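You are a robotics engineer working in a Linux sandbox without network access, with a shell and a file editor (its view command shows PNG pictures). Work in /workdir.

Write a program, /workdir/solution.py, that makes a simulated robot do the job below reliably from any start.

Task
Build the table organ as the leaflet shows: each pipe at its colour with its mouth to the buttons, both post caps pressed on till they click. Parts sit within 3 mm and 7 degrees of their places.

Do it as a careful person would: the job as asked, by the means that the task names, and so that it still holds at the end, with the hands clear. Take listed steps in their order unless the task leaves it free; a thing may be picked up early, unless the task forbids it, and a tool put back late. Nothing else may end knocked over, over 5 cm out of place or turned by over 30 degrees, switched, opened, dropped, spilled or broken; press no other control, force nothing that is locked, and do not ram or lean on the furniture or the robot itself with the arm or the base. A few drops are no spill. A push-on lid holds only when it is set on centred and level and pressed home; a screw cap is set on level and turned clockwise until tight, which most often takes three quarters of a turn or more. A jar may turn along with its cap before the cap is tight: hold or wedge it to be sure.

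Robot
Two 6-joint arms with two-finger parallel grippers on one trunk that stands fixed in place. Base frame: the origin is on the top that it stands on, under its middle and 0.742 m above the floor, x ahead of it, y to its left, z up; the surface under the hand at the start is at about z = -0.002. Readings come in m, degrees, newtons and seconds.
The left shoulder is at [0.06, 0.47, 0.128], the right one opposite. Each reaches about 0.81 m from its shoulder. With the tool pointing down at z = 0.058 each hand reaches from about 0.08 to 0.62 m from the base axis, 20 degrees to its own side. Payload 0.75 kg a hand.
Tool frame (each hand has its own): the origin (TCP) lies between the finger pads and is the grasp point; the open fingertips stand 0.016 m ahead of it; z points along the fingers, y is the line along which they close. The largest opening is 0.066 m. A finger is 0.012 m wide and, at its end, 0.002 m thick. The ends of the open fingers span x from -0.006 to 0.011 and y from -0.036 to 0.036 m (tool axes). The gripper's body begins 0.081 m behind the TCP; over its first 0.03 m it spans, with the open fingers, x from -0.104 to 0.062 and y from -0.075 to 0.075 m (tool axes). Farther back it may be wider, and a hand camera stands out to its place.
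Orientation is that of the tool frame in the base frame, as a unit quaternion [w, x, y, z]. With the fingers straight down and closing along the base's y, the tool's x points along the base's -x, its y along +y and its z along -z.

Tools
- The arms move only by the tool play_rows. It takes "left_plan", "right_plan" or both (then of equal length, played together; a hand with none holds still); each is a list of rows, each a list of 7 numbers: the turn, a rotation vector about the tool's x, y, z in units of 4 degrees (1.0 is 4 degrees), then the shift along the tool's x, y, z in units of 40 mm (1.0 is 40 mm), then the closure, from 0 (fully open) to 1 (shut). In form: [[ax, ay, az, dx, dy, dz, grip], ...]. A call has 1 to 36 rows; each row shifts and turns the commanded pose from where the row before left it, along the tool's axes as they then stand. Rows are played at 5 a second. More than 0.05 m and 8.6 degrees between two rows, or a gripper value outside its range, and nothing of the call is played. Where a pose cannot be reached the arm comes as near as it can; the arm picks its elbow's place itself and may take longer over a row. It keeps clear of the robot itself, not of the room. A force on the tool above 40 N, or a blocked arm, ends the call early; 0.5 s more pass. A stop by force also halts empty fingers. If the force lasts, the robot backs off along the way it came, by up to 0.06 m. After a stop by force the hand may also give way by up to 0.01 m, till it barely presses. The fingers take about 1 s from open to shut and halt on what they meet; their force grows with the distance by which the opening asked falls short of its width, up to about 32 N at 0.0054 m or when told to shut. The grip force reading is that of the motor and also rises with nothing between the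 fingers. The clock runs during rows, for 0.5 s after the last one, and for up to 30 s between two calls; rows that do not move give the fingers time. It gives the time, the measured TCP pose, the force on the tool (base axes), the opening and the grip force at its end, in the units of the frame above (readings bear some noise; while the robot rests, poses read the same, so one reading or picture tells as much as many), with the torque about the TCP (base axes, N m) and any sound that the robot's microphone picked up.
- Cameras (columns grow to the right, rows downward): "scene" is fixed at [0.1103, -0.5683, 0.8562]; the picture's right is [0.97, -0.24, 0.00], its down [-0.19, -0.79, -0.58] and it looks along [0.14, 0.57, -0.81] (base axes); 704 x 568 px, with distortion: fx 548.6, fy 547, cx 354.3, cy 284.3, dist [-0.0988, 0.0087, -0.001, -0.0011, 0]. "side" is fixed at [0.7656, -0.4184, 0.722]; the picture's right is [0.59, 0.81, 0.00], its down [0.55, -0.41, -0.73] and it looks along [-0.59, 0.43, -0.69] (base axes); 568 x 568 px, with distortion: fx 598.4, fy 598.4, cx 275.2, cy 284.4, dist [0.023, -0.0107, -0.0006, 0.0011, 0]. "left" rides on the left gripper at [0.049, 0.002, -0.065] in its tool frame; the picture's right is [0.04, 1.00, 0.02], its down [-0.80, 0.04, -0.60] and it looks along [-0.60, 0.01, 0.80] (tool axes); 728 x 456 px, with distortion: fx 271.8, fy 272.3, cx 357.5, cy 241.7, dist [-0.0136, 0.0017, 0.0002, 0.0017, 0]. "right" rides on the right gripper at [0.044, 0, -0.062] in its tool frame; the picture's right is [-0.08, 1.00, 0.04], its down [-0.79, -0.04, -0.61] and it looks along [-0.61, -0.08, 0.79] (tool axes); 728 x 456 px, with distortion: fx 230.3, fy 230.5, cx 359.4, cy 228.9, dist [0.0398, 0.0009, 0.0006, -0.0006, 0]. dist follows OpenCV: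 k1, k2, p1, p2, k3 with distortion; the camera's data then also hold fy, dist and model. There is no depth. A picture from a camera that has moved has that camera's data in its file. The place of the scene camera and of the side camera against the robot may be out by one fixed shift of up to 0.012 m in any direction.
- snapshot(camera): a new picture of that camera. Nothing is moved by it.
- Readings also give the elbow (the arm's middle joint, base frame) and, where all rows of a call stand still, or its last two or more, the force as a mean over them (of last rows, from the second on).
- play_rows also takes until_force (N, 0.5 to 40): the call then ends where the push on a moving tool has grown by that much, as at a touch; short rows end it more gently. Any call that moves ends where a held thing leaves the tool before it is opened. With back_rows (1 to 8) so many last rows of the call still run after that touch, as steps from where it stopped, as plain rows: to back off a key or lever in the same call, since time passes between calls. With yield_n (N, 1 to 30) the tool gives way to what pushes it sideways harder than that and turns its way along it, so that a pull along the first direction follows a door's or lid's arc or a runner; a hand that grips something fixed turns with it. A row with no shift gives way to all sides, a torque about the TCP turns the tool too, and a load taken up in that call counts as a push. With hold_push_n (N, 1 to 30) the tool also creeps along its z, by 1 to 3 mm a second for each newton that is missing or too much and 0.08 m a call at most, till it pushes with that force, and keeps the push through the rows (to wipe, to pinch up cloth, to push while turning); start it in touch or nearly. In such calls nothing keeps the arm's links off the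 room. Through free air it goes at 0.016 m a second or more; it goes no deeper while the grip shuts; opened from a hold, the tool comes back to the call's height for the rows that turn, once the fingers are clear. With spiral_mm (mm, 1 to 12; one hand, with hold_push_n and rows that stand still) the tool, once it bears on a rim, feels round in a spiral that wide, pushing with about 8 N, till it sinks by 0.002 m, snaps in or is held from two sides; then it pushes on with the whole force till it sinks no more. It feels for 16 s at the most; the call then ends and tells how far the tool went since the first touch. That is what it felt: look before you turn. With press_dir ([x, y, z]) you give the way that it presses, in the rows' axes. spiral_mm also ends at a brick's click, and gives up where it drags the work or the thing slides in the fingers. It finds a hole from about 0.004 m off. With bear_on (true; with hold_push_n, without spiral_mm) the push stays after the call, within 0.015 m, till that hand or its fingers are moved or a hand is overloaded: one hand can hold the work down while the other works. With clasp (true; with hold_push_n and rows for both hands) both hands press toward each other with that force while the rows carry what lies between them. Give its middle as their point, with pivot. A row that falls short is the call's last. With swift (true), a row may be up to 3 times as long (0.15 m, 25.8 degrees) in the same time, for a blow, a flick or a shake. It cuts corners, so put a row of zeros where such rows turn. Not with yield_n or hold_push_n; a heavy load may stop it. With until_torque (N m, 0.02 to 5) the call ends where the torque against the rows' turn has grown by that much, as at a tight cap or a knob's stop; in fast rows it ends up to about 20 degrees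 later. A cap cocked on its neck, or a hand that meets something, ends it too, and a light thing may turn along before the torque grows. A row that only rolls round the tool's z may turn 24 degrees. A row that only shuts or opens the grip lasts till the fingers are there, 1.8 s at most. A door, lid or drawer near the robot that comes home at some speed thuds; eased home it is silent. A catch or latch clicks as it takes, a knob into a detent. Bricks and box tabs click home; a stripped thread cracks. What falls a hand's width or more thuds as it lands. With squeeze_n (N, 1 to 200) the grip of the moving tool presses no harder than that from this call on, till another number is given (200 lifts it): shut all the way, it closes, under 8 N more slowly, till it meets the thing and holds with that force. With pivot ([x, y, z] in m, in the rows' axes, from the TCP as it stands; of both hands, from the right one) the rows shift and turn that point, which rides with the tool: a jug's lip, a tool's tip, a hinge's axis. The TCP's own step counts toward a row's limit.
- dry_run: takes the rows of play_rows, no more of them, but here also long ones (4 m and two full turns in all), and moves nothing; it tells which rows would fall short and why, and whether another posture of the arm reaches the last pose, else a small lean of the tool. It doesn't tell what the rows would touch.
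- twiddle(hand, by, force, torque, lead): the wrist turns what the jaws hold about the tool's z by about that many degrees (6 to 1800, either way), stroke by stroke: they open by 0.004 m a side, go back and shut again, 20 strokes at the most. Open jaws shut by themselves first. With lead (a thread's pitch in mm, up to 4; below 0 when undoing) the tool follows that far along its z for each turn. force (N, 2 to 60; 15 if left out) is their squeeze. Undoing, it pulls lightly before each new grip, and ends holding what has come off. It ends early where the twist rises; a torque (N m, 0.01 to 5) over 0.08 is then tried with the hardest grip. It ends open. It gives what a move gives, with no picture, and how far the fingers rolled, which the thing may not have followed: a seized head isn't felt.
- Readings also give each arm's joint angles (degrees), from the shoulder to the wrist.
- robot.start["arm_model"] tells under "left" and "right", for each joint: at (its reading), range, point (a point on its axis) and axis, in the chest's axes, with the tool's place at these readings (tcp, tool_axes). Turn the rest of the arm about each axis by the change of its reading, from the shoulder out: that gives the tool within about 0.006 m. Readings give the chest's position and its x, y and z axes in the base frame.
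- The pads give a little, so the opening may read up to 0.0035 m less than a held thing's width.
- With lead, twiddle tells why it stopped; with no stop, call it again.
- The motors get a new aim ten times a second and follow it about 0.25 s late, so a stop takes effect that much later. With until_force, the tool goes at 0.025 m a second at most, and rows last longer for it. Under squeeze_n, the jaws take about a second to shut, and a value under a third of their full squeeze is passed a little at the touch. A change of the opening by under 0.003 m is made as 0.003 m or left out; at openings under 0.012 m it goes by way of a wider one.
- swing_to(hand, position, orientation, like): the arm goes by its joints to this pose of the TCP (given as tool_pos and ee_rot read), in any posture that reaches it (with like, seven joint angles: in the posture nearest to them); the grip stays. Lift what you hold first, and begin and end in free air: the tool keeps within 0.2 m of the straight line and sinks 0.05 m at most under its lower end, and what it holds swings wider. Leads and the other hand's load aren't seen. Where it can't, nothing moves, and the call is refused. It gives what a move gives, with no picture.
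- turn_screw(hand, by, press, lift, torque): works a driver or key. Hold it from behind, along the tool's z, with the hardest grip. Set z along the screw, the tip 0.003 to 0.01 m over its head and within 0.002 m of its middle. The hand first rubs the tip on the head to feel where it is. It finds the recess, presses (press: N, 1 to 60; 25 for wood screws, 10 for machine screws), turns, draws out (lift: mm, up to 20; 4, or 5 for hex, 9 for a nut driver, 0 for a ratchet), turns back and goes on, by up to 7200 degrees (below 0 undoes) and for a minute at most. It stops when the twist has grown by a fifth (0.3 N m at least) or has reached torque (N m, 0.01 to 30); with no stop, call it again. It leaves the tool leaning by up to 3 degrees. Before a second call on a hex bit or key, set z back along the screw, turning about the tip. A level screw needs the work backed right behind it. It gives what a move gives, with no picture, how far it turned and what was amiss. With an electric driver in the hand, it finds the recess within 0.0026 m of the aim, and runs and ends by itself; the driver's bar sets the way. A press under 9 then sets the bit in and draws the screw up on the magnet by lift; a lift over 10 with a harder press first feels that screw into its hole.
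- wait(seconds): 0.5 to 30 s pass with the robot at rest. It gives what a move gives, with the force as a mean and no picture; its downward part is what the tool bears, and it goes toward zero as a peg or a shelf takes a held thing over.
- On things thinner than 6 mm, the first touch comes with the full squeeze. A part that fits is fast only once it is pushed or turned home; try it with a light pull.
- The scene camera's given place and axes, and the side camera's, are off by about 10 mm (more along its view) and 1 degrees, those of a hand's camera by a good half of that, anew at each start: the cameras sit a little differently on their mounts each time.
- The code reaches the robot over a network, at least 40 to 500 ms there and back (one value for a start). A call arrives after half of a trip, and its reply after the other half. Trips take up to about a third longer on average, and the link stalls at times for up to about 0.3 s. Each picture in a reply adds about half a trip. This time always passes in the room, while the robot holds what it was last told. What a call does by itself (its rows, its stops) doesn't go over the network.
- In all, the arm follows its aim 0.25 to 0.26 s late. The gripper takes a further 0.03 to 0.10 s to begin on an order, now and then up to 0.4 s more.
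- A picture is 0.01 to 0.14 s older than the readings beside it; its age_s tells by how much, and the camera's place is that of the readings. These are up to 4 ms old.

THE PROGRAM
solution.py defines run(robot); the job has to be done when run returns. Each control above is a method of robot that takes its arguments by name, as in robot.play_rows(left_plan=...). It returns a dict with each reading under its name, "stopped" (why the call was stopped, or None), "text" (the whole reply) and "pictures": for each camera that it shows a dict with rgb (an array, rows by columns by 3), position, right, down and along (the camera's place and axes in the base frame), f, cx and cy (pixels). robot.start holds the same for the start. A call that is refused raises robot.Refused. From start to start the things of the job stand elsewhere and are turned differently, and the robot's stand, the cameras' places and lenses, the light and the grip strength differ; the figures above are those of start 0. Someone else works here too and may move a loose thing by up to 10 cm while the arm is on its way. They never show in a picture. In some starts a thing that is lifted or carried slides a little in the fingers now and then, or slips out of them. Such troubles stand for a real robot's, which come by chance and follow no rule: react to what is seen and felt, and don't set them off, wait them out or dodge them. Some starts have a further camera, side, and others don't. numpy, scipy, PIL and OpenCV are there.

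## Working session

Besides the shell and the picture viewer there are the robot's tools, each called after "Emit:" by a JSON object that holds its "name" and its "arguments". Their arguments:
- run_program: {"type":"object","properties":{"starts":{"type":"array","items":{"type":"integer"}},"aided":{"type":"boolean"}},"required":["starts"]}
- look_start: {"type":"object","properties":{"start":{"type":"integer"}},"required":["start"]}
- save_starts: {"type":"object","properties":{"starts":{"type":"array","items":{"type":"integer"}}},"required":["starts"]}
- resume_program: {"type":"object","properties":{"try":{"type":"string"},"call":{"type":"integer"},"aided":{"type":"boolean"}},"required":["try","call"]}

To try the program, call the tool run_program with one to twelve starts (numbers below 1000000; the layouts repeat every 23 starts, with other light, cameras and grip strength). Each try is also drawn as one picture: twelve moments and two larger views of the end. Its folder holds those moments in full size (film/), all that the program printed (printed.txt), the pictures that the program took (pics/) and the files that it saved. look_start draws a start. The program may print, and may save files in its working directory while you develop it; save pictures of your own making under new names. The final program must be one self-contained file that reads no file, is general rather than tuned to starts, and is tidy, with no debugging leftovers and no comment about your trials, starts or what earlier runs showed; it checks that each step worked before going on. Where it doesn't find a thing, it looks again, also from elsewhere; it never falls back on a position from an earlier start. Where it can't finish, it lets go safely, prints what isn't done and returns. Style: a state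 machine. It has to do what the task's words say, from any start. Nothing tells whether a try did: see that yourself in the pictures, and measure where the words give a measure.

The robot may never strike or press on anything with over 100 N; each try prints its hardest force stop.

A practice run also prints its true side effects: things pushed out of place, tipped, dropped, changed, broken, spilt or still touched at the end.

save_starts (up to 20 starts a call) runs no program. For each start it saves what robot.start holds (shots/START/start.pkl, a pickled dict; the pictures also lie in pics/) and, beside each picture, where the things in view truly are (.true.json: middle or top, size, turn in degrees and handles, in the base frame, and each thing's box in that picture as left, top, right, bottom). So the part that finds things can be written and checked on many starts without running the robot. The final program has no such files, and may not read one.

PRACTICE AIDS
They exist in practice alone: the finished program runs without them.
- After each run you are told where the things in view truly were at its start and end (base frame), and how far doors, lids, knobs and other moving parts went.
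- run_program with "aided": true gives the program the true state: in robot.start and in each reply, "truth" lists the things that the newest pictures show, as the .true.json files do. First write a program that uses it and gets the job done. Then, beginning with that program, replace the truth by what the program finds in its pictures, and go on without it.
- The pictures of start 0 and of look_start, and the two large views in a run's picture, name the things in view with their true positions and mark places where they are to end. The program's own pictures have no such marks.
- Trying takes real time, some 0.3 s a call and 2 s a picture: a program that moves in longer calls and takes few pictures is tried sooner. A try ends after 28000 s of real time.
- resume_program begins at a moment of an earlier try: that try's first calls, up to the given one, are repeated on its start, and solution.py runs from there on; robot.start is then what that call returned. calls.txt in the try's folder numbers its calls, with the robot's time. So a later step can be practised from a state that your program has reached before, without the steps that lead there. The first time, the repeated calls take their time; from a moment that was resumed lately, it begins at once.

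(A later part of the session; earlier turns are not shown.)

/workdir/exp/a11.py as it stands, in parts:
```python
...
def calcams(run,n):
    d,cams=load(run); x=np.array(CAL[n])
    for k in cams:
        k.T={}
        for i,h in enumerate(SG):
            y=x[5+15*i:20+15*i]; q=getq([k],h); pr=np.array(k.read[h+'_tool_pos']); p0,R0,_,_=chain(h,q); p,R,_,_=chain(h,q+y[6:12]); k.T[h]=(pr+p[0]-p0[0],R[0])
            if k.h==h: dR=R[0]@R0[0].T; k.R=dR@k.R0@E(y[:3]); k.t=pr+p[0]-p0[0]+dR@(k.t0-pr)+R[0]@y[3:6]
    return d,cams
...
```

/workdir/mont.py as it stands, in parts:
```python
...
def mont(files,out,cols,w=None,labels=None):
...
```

View /workdir/tmp/m1.png

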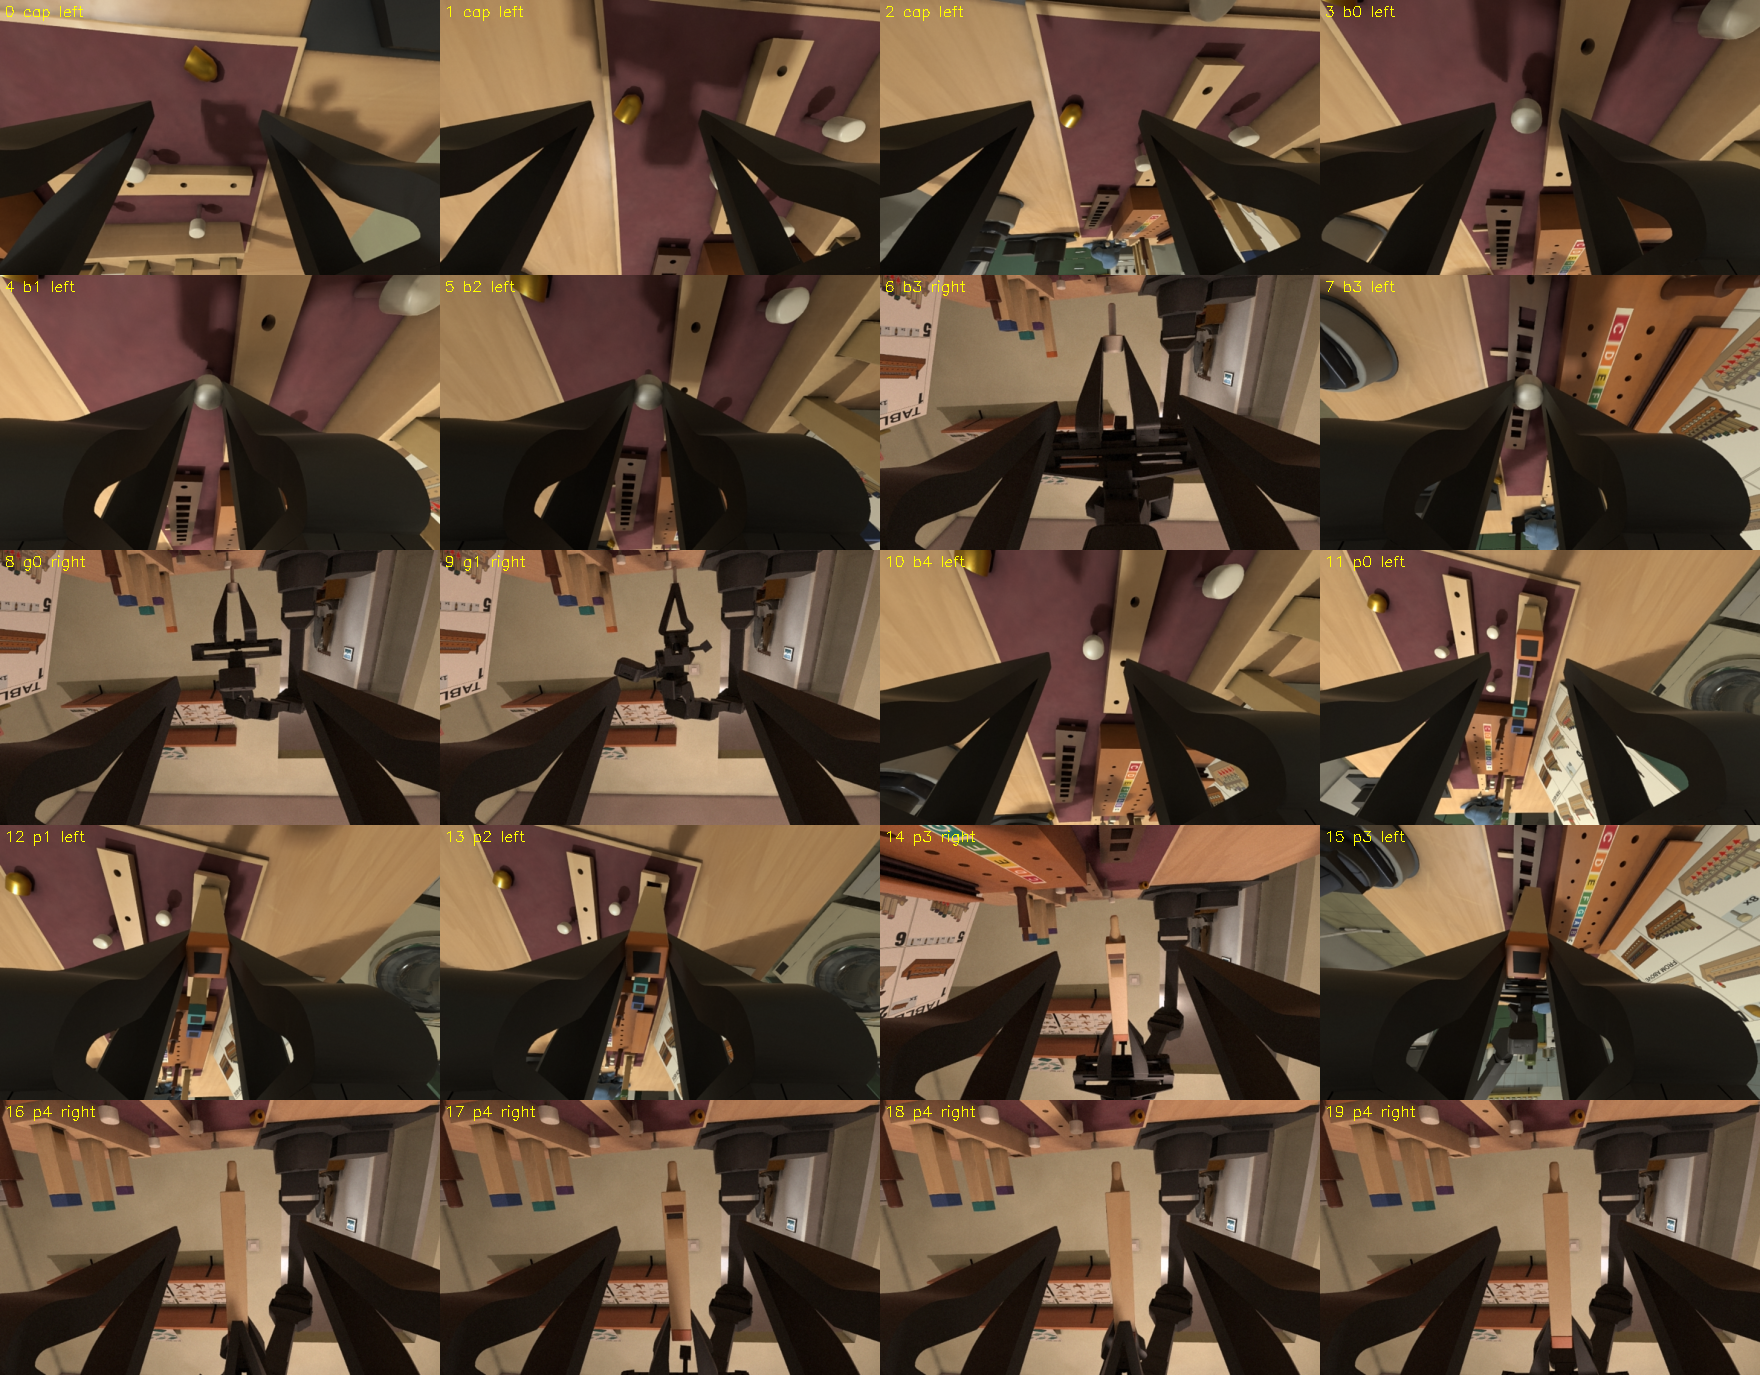

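```bash
cd /workdir && ls . exp runs tmp | head -150 && cat exp/base.py && cat exp/a11.py
```

```text
.:
exp
mont.py
pics
runs
shots
solution.py
start0
tmp

exp:
a1.py
a10.py
a11.py
a2.py
a3.py
a4.py
a5.py
a6.py
a7.py
a8.py
a9.py
base.py
cal.py
calib.py
e1.py
e2.py
e3.py
e4.py
e5.py
e6.py
mock.py
vis0.py

runs:
002_start1
003_start0
004_start0
005_start0
005_start1
005_start2
006_start0
006_start1
006_start2
007_start1
008_start1
009_start1
010_start1

tmp:
006_start0.pkl
006_start0c.pkl
006_start1.pkl
006_start1c.pkl
006_start2.pkl
006_start2c.pkl
log.pkl
m1.png
m2.png
import numpy as np, time, pickle
from scipy.spatial.transform import Rotation as Rot
def rz(a): return Rot.from_euler('z',a,degrees=True).as_matrix()
def ry(a): return Rot.from_euler('y',a,degrees=True).as_matrix()
def rx(a): return Rot.from_euler('x',a,degrees=True).as_matrix()
def Rdown(yaw=0,pitch=0,roll=0):
    return rz(yaw)@ry(-pitch)@np.diag([-1.,1,-1])@rz(roll)
def quat(R):
    x=Rot.from_matrix(R).as_quat(); return [float(x[3]),float(x[0]),float(x[1]),float(x[2])]
def fromq(q): return Rot.from_quat([q[1],q[2],q[3],q[0]]).as_matrix()
SG={'left':-1,'right':1}
def fk(h,q):
    s=SG[h]; q1,q2,_,q4,q5,q6,q7=q
    p=np.array([0.06,-s*0.47,0.128]); R=rz(s*q1)@ry(q2)
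    p=p+R@[0.05955,0,0.3]; R=R@ry(q4); p=p+R@[0,0,0.3]
    R=R@rz(s*q5)@ry(q6)@rz(s*q7); p=p+R@[0,0,0.1998]
    return p,R
def ik(h,p,R):
    s=SG[h]; w=np.array(p)-R[:,2]*0.1998-[0.06,-s*0.47,0.128]
    a=np.degrees(np.arctan2(w[1],w[0])); r=np.hypot(w[0],w[1]); d=np.hypot(r,w[2]); L1=np.hypot(.05955,.3); L2=.3; o=np.degrees(np.arctan2(.05955,.3))
    c=(d*d-L1*L1-L2*L2)/(2*L1*L2)
    if abs(c)>1: return None
    e=np.arccos(c); sh=np.arctan2(r,w[2])-np.arctan2(L2*np.sin(e),L1+L2*np.cos(e))
    q2=np.degrees(sh)-o; q4=np.degrees(e)+o
    M=(rz(a)@ry(q2+q4)).T@R
    x,y,z=Rot.from_matrix(M).as_euler('ZYZ',degrees=True)
    return np.array([s*a,q2,0,q4,s*x,y,s*z])
def okq(q): return q is not None and -100<q[1]<66 and 25<q[3]<170 and abs(q[4])<150 and 15<q[5]<122 and abs(q[6])<170
class Bot:
    def __init__(s,robot):
        s.r=robot; s.last=robot.start; s.log=[]; s.grip={'left':0,'right':0}
        s.cmd={h:s.meas(h) for h in SG}
    def meas(s,h): return np.array(s.last[h+'_tool_pos']),fromq(s.last[h+'_ee_rot'])
    def rec(s,tag,r,**k):
        if 'left_tool_pos' in r: s.last=r
        s.log.append(dict(tag=tag,r={a:b for a,b in r.items()},cmd={h:(c[0].copy(),c[1].copy()) for h,c in s.cmd.items()},**k)); return r
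    def save(s): pickle.dump(dict(start=s.r.start,log=s.log),open('log.pkl','wb'))
    def move(s,h,p,R=None,step=0.03,astep=7,hold=0,tag='move',**kw):
        p0,R0=s.cmd[h]; p=np.array(p,float); R=R0 if R is None else R
        rv=Rot.from_matrix(R0.T@R).as_rotvec(); n=int(max(1,np.ceil(np.linalg.norm(p-p0)/step),np.ceil(np.degrees(np.linalg.norm(rv))/astep)))
        rows=[]
        for i in range(n):
            Ri=R0@Rot.from_rotvec(rv*i/n).as_matrix()
            rows.append([*map(float,np.degrees(rv)/n/4),*map(float,Ri.T@(p-p0)/n/0.04),float(s.grip[h])])
        rows+=[[0,0,0,0,0,0,float(s.grip[h])]]*hold
        s.cmd[h]=(p,R)
        for i in range(0,len(rows),36):
            r=s.rec(tag,s.r.play_rows(**{h+'_plan':rows[i:i+36]},**kw),hand=h)
            if r['stopped']: print('STOPPED',r['stopped']); break
        return r
    def setgrip(s,h,g,**kw):
        s.grip[h]=g
        return s.rec('grip',s.r.play_rows(**{h+'_plan':[[0,0,0,0,0,0,float(g)]]*2},**kw),hand=h)
    def snap(s,c,tag='snap',**k): return s.rec(tag,s.r.snapshot(camera=c),cam=c,**k)
    def err(s,h,p=None,R=None):
        m=s.meas(h); p=s.cmd[h][0] if p is None else p; R=s.cmd[h][1] if R is None else R
        return np.round((m[0]-p)*1000,1),np.round(Rot.from_matrix(m[1]@R.T).as_rotvec(degrees=True),2)
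def frame(robot):
    P=np.array([t['centre'] for t in robot.start['truth'] if 'tipped' in t['name']]); P=P[np.argsort(P[:,1])]
    c=(P[1]+P[6])/2; d=P[6]-P[1]; yaw=np.degrees(np.arctan2(d[1],d[0]))-90
    c[2]=[t['foot_top_z'][0] for t in robot.start['truth'] if 'tipped' in t['name']][0]
    return c,yaw
BODY=np.array([[0,0,.016],[0,.036,.016],[0,-.036,.016],[.06,0,-.05],[-.104,.025,-.08],[-.104,-.025,-.08],[.06,.075,-.08],[.06,-.075,-.08],[-.03,.075,-.08],[-.03,-.075,-.08]])
def jmove(b,h,p,R):
    q0=ik(h,*b.cmd[h]); q1=ik(h,p,R); n=int(np.ceil(np.abs(q1-q0).sum()/7))+1
    return jpath(b,h,[q0+(q1-q0)*(i+1)/n for i in range(n)])
def jpath(b,h,qs,tag='move',**kw):
    rows=[]; p0,R0=b.cmd[h]
    for q in qs:
        p,R=fk(h,q); rows.append([*map(float,Rot.from_matrix(R0.T@R).as_rotvec(degrees=True)/4),*map(float,R0.T@(p-p0)/.04),float(b.grip[h])]); p0,R0=p,R
    b.cmd[h]=(p0,R0)
    for i in range(0,len(rows),36):
        r=b.rec(tag,b.r.play_rows(**{h+'_plan':rows[i:i+36]},**kw),hand=h)
        if r['stopped']: print('STOPPED',r['stopped'])
    return r
from a4 import *
from cal import CAL
def calcams(run,n):
    d,cams=load(run); x=np.array(CAL[n])
    for k in cams:
        k.T={}
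        for i,h in enumerate(SG):
            y=x[5+15*i:20+15*i]; q=getq([k],h); pr=np.array(k.read[h+'_tool_pos']); p0,R0,_,_=chain(h,q); p,R,_,_=chain(h,q+y[6:12]); k.T[h]=(pr+p[0]-p0[0],R[0])
            if k.h==h: dR=R[0]@R0[0].T; k.R=dR@k.R0@E(y[:3]); k.t=pr+p[0]-p0[0]+dR@(k.t0-pr)+R[0]@y[3:6]
    return d,cams
def plane(k,o,u,v,ur,vr,res,step=10,gamma=.7):
    a,z=np.meshgrid(np.arange(ur[0],ur[1],res),np.arange(vr[1],vr[0],-res)); uv=k.proj(o+1e-3*(a[...,None]*u+z[...,None]*v)).astype(np.float32)
    im=(255*(cv2.remap(k.rgb,uv[...,0],uv[...,1],cv2.INTER_CUBIC)[...,::-1]/255)**gamma).astype(np.uint8).copy()
    for m in range(-300,300,step):
        y=round((vr[1]-m)/res); cv2.line(im,(0,y),(14,y),(0,255,255)); cv2.putText(im,str(m),(0,y-2),0,.35,(0,255,255))
        x=round((m-ur[0])/res); cv2.line(im,(x,0),(x,10),(0,255,255)); cv2.putText(im,str(m),(x-6,20),0,.35,(0,255,255))
    return im
sys.path.insert(0,'..'); from mont import mont
if __name__=='__main__':
    d,cams=calcams('006_start1',1); print(cams[0].onz([[165*1.82,10*1.82]],.014))
```

```bash
cd /workdir && cat exp/vis0.py exp/a5.py exp/calib.py exp/a7.py; cat mont.py
```

```text
import numpy as np, cv2, pickle, sys
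from scipy.spatial.transform import Rotation as Rot
from scipy.optimize import least_squares
from scipy import ndimage as ndi
class Cam:
    def __init__(s,p):
        s.rgb=p['rgb']; s.K=np.array([[p['f'],0,p['cx']],[0,p['fy'],p['cy']],[0,0,1]]); s.d=np.array(p['dist'],float)
        s.R=Rot.from_matrix(np.array([p['right'],p['down'],p['along']]).T).as_matrix(); s.t=np.array(p['position'],float); s.R0=s.R.copy(); s.t0=s.t.copy()
    def pc(s,X):
        z=np.maximum(X[...,2],1e-4); x=X[...,0]/z; y=X[...,1]/z; r=np.minimum(x*x+y*y,5); k1,k2,p1,p2,k3=s.d; g=1+r*(k1+r*(k2+r*k3))
        return np.stack([s.K[0,0]*(x*g+2*p1*x*y+p2*(r+2*x*x))+s.K[0,2],s.K[1,1]*(y*g+p1*(r+2*y*y)+2*p2*x*y)+s.K[1,2]],-1)
    def proj(s,X): return s.pc((np.asarray(X,float)-s.t)@s.R)
    def rays(s,uv):
        n=cv2.undistortPointsIter(np.array(uv,float).reshape(-1,1,2),s.K,s.d,None,None,(3,50,1e-9)).reshape(-1,2)
        return np.c_[n,np.ones(len(n))]@s.R.T
    def onz(s,uv,z):
        r=s.rays(uv); return s.t+r*((z-s.t[2])/r[:,2:])
def holes(cam):
    g=cv2.GaussianBlur(cam.rgb[...,0].astype(np.float32),(0,0),0.6)
    bg=cv2.morphologyEx(g,cv2.MORPH_CLOSE,cv2.getStructuringElement(cv2.MORPH_ELLIPSE,(21,21)))
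    r=g/(bg+1); n,l,st,c=cv2.connectedComponentsWithStats(((r<.66)&(bg>50)).astype(np.uint8))
    return np.array([c[i] for i in range(1,n) if 6<st[i,4]<400 and st[i,4]>.5*st[i,2]*st[i,3] and max(st[i,2:4])<3*min(st[i,2:4])])
def load(run):
    d=pickle.load(open(f'/workdir/runs/{run}/log.pkl','rb')); out=[]; last=d['start']
    for e in d['log']:
        if 'left_tool_pos' in e['r']: last=e['r']
        if 'cam' in e:
            c=Cam(e['r']['pictures'][e['cam']]); c.e=e; c.h=e['cam']; c.read=last; c.tag=e['tag']; out.append(c)
    return d,out
from a4 import *
import json
out={}
for run in ['006_start0','006_start1','006_start2']:
    sc,c,yaw,allc=pickle.load(open(f'/workdir/tmp/{run}.pkl','rb')); D={}
    for h in SG:
        cams=[k for k in allc if k.h==h]; q=getq(cams,h); pr=np.array([k.read[h+'_tool_pos'] for k in cams]); p0,R0,_,_=chain(h,q); D[h]=cams,q,pr,p0,R0,grav(h,q)
    for gw in (0,1):
        def f(x):
            M=model(x[4])@rz(np.degrees(x[3])).T+x[:3]; out=[]; pri=[]
            for n,h in enumerate(SG):
                y=x[5+15*n:20+15*n]; cams,q,pr,p0,R0,G=D[h]; p,R,_,_=chain(h,q+y[6:12]+gw*G*[0,y[12],y[13],y[14],y[14],0])
                for i,k in enumerate(cams):
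                    dR=R[i]@R0[i].T; k.R=dR@k.R0@E(y[:3]); k.t=pr[i]+p[i]-p0[i]+dR@(k.t0-pr[i])+R[i]@y[3:6]; k.res=k.proj(M[k.idx])-k.uv; out.append(k.res.ravel())
                pri+=[y[:3]/.007*.4,y[3:6]/.004*.4,y[6:]/.06*.4]
            return np.concatenate(out+pri)
        x0=np.zeros(35); x0[:5]=[*(c+rz(yaw)@[-.03,0,.04]),np.radians(yaw),sc*.96]
        r=least_squares(f,x0,loss='soft_l1',f_scale=.5,x_scale=.01,max_nfev=25); r=least_squares(f,r.x,loss='cauchy',f_scale=.8,x_scale=.01,max_nfev=25); x=r.x; f(x)
        print(run,gw,'%.3f'%np.median(np.abs(r.fun[:-30])),'chest',x[:3]*1e3,'%.2f %.4f'%(np.degrees(x[3]),x[4]),'holders in chest frame',(c-x[:3])@rz(np.degrees(x[3]))/x[4]*1e3,'%.2f'%yaw)
        for n,h in enumerate(SG):
            y=x[5+15*n:20+15*n]; print('   ',h,'cam',np.degrees(y[:3]),y[3:6]*1e3,'off',np.degrees(y[6:12]),np.degrees(y[12:]))
        if gw==0:
            out[int(run[-1])]=x.tolist(); pickle.dump((x,[k for k in allc if np.abs(k.res).mean()<1]),open(f'/workdir/tmp/{run}c.pkl','wb'))
open('cal.py','w').write('CAL='+repr(out)+'\n')
class TB(Bot):
    def setup(s,n):
        x=np.array(CAL[n]); s.x=x; s.off={h:np.insert(np.degrees(x[11+15*i:17+15*i])*[SG[h],1,1,SG[h],1,SG[h]],2,0) for i,h in enumerate(SG)}
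    def true(s,h):
        q=np.array(s.last[h+'_joint angles']); p0,_=fk(h,q); p,R=fk(h,q+s.off[h]); return p+s.last[h+'_tool_pos']-p0,R
    def rd(s,h,p,R): return fk(h,ik(h,p,R)-s.off[h]-[0,.7,0,.6,0,0,0])
    def swing(s,h,p,R):
        p,R=s.rd(h,p,R); s.cmd[h]=(p,R); s.rec('swing',s.r.swing_to(hand=h,position=list(map(float,p)),orientation=quat(R)),hand=h)
    def go(s,h,p,R,it=0,**k):
        s.move(h,*s.rd(h,p,R),**k)
        for i in range(it):
            e=np.array(p)-s.true(h)[0]
            if np.linalg.norm(e*[1,1,.4])<.001: break
            s.move(h,s.cmd[h][0]+e)
    def rel(s,h,d,**k): return s.move(h,s.cmd[h][0]+d,**k)
from a4 import *
def estq(h,r):
    q0=np.array(r[h+'_joint angles']); I=[0,1,3,4,5,6]; s=SG[h]; sg=np.array([s,1,1,s,1,s])
    def f(x):
        p,R,P,_=chain(h,np.radians([x*sg]))
        return np.r_[(x-q0[I])/.03,(p[0]-r[h+'_tool_pos'])/.00012,(P[2,0]-r[h+'_elbow'])/.00012,Rot.from_matrix(R[0].T@fromq(r[h+'_ee_rot'])).as_rotvec(degrees=True)/.04]
    return least_squares(f,q0[I]).x
def tau(h,r):
    s=SG[h]; sg=np.array([s,1,1,s,1,s]); p,R,P,A=chain(h,np.radians([np.array(r[h+'_joint angles'])[[0,1,3,4,5,6]]*sg]))
    return sg*((np.cross(p[0]-P[:,0],r[h+'_force'])+r[h+'_moment'])*A[:,0]).sum(-1)
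if __name__=='__main__':
    d=pickle.load(open('/workdir/runs/007_start1/log.pkl','rb')); h='left'; I=[0,1,3,4,5,6]
    L=[(e['tag'],ik(h,*e['cmd'][h])[I],estq(h,e['r']),tau(h,e['r'])) for e in d['log'][2:]]; q0=L[0][1]
    print(q0,L[0][2]-q0)
    for n,j in enumerate(I):
        S=[l for l in L if l[0]==f'j{j}']; print(j,'cmd',np.array([l[1][n]-q0[n] for l in S])); print('  act',np.array([l[2][n]-q0[n] for l in S]))
        k=np.polyfit([l[2][n]-l[1][n] for l in L],[l[3][n] for l in L],1); print('  kp',k[0]*57.3,'zero at',-k[1]/k[0],'others move',np.ptp([l[2] for l in S],axis=0))
    for l in L:
        if 'slow' in l[0]: print(l[0],l[2]-l[1])
    print(d['log'][5]['r']['text'])
import sys,cv2,numpy as np
def mont(files,out,cols,w=None,labels=None):
    ims=[cv2.imread(f) if isinstance(f,str) else f for f in files]
    if w: ims=[cv2.resize(i,(w,int(i.shape[0]*w/i.shape[1])),interpolation=cv2.INTER_AREA if w<i.shape[1] else cv2.INTER_CUBIC) for i in ims]
    H=max(i.shape[0] for i in ims);W=max(i.shape[1] for i in ims)
    rows=(len(ims)+cols-1)//cols
    M=np.zeros((rows*H,cols*W,3),np.uint8)
    for k,i in enumerate(ims):
        r,c=divmod(k,cols);M[r*H:r*H+i.shape[0],c*W:c*W+i.shape[1]]=i
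        if labels: cv2.putText(M,str(labels[k]),(c*W+4,r*H+16),0,0.5,(0,255,255),1)
    cv2.imwrite(out,M)
if __name__=='__main__':
    mont(sys.argv[4:],sys.argv[1],int(sys.argv[2]),int(sys.argv[3]) or None,[f.split('/')[-1][:-4] if not f.startswith('shots') else f.split('/')[1] for f in sys.argv[4:]])
```

```bash
cd /workdir && cat exp/a4.py exp/e6.py exp/mock.py; cat runs/010_start1/calls.txt | tail -5; cd exp; cat > t1.py <<'E'
from a11 import *
d,cams=calcams('010_start1',1)
mont([k.rgb[...,::-1] for k in cams],'../tmp/m1.png',4,480,[f'{i} {k.h} {k.tag}' for i,k in enumerate(cams)])
E
python3 t1.py
```

```text
from vis0 import *
from base import *
np.set_printoptions(precision=2,suppress=True,linewidth=200)
def model(s): 
    y=(np.arange(8)-3.5)*.029; return s*np.r_[np.c_[0*y,y,0*y],np.c_[0*y-.07,y,0*y]]
def E(v): return Rot.from_rotvec(v).as_matrix()
AX=np.array([[0,0,1],[0,1,0],[0,1,0],[0,0,1],[0,1,0],[0,0,1.]])
OFF=np.array([[0,0,0],[0,0,0],[.05955,0,.3],[0,0,.2],[0,0,.1],[0,0,.1048],[0,0,.095]])
def chain(h,q,rot=np.zeros((6,3)),tr=np.zeros((7,3))):
    n=len(q); p=np.tile([.06,-SG[h]*.47,.128],(n,1)); R=np.tile(np.eye(3),(n,1,1)); P=[];A=[]
    for i in range(6):
        p=p+R@(OFF[i]+tr[i]); R=R@E(rot[i]); P.append(p); A.append(R@AX[i]); R=R@E(q[:,i:i+1]*AX[i])
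    p=p+R@(OFF[6]+tr[6]); return p,R,np.array(P),np.array(A)
def grav(h,q):
    p,R,P,A=chain(h,q); com=[(1,.8,P[1]+(P[2]-P[1])*.68),(2,.79,P[2]+(P[4]-P[2])*.35),(3,.32,P[2]+(P[4]-P[2])*.84),(4,.41,P[4]+R[:,:,2]*.047),(5,.7,P[4]+R@[-.015,0,.115])]
    return np.array([sum(m*9.81*np.cross(c-P[j],[0,0,-1.]) for k,m,c in com if k>=j)*A[j] for j in range(6)]).sum(-1).T
def getq(cams,h):
    s=SG[h]; q=np.radians([np.array(c.read[h+'_joint angles'])[[0,1,3,4,5,6]]*[s,1,1,s,1,s] for c in cams]); return q
if __name__=='__main__':
  for run in ['006_start0','006_start1','006_start2']:
    sc,c,yaw,allc=pickle.load(open(f'/workdir/tmp/{run}.pkl','rb'))
    for h in SG:
        cams=[k for k in allc if k.h==h]; q=getq(cams,h); pr=np.array([k.read[h+'_tool_pos'] for k in cams]); p0,R0,_,_=chain(h,q)
        tc=np.mean([R0[i].T@(k.t0-pr[i]) for i,k in enumerate(cams)],0); Rc=Rot.from_matrix([R0[i].T@k.R0 for i,k in enumerate(cams)]).mean().as_matrix()
        print(run,h,len(cams),'read-fk',(pr-p0).mean(0)*1e3,(pr-p0).std(0)*1e3,'truescale',sc*.96,'matz',c[2])
        G=grav(h,q)
        for name,w in [('off+cam',[1,0,0,0,0]),('+grav',[1,1,0,0,0]),('+grav+base',[1,1,1,0,0]),('+grav+base+len',[1,1,1,1,0]),('all',[1,1,1,1,1])]:
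            def f(x):
                rot=np.zeros((6,3)); tr=np.zeros((7,3)); rot[0,:2]=x[23:25]*w[2]; tr[2,2]=x[25]*w[3]; tr[3,2]=x[26]*w[3]
                rot[1:]+=x[27:42].reshape(5,3)*w[4]; tr[1:6]+=x[42:57].reshape(5,3)*w[4]
                p,R,_,_=chain(h,q+x[11:17]+G*x[17:23]*w[1],rot,tr); M=model(x[4])@rz(np.degrees(x[3])).T+x[:3]; out=[]
                for i,k in enumerate(cams):
                    dR=R[i]@R0[i].T; k.R=dR@k.R0@E(x[5:8]); k.t=pr[i]+p[i]-p0[i]+dR@(k.t0-pr[i])+R[i]@x[8:11]; out.append((k.proj(M[k.idx])-k.uv).ravel())
                return np.concatenate(out+[x[5:]*1.0])
            x0=np.zeros(57); x0[:5]=[*(c+rz(yaw)@[-.03,0,.04]),np.radians(yaw),sc*.96]
            if name!='off+cam': x0=r.x
            r=least_squares(f,x0,loss='soft_l1' if name=='off+cam' else 'cauchy',f_scale=.5,x_scale=.01,max_nfev=25); x=r.x
            print('  ',name,'med|r| %.3f'%np.median(np.abs(r.fun[:-52])),'chest',x[:3]*1e3,'%.2f %.4f'%(np.degrees(x[3]),x[4]),*(('cam',np.degrees(x[5:8]),x[8:11]*1e3,'off',np.degrees(x[11:17]),'g',np.degrees(x[17:23])) if name=='+grav' else ()))
def run(robot):
    b=TB(robot); b.setup(1); h='left'
    try:
        b.swing('right',(0.25,-0.05,0.2),Rdown(90,75)); b.swing(h,(.25,.3,.25),Rdown())
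        cap=np.array([.2,.3,.014])
        for p,R in (((.21,.3,.06),Rdown(0,-10)),((.2,.29,.06),Rdown(-90,-15)),((.2,.33,.07),Rdown(-90,10))):
            b.go(h,p,R); b.snap(h,'cap')
        R=Rdown(-90); b.setgrip(h,.4); b.go(h,(.27,.237,.08),R,3); b.go(h,(.27,.237,.046),R,4,step=.005); b.snap(h,'b0'); r=b.setgrip(h,1); print(r['left_opening'],r['left_gripper_force']); b.snap(h,'b1')
        b.rel(h,[0,0,.05],step=.01); b.snap(h,'b2'); b.go(h,(.25,.03,.17),R); b.snap('right','b3'); b.snap(h,'b3')
        b.go(h,(.25,.2,.12),R); b.snap('right','g0');  b.go(h,(.25,.2,.12),Rdown(0)); b.snap('right','g1')
        b.go(h,(.27,.237,.08),R,3); b.go(h,(.27,.237,.047),R,4,step=.005); b.setgrip(h,.3); b.rel(h,[0,0,.05],step=.01); b.snap(h,'b4')
        R=Rdown(-83); b.go(h,(.27,.3,.22),R); b.go(h,(.407,.33,.21),R,3); b.snap(h,'p0'); b.go(h,(.407,.33,.163),R,4,step=.005); r=b.setgrip(h,1); print(r['left_opening'],r['left_gripper_force']); b.snap(h,'p1')
        b.rel(h,[0,0,.06],step=.01); b.snap(h,'p2'); b.go(h,(.3,.33,.26),R); b.go(h,(.25,.06,.25),Rdown(-90,20))
        b.go('right',(0.25,-0.08,0.13),Rdown(90,65))
        for a in (0,): b.snap('right','p3'); b.snap(h,'p3')
        b.go(h,(.22,.13,.26),Rdown(-90)); b.go('right',(0.22,0.06,0.15),Rdown(90,70))
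        for a in (-180,-90,0,90): b.go(h,(.22,.13,.26),Rdown(a)); b.snap('right','p4')
    finally: b.save()
import sys,pickle,json,runpy,numpy as np
class M:
    class Refused(Exception): pass
    def __init__(s,n):
        s.start=pickle.load(open(f'/workdir/shots/{n}/start.pkl','rb')); s.start['truth']=json.load(open(f'/workdir/shots/{n}/pics/000_left.true.json'))['things']
    def play_rows(s,**k):
        for h in('left_plan','right_plan'):
            for r in k.get(h,[]):
                assert np.linalg.norm(r[:3])*4<=8.6 and np.linalg.norm(r[3:6])*.04<=.05,r
        return s.start
    def __getattr__(s,n): return lambda **k: s.start
import os; os.chdir('/workdir/tmp')
runpy.run_path('/workdir/solution.py')['run'](M(int(sys.argv[1])))
55 78.8 s snapshot
56 82.3 s play_rows
57 82.6 s snapshot
58 86.1 s play_rows
59 86.4 s snapshot
```

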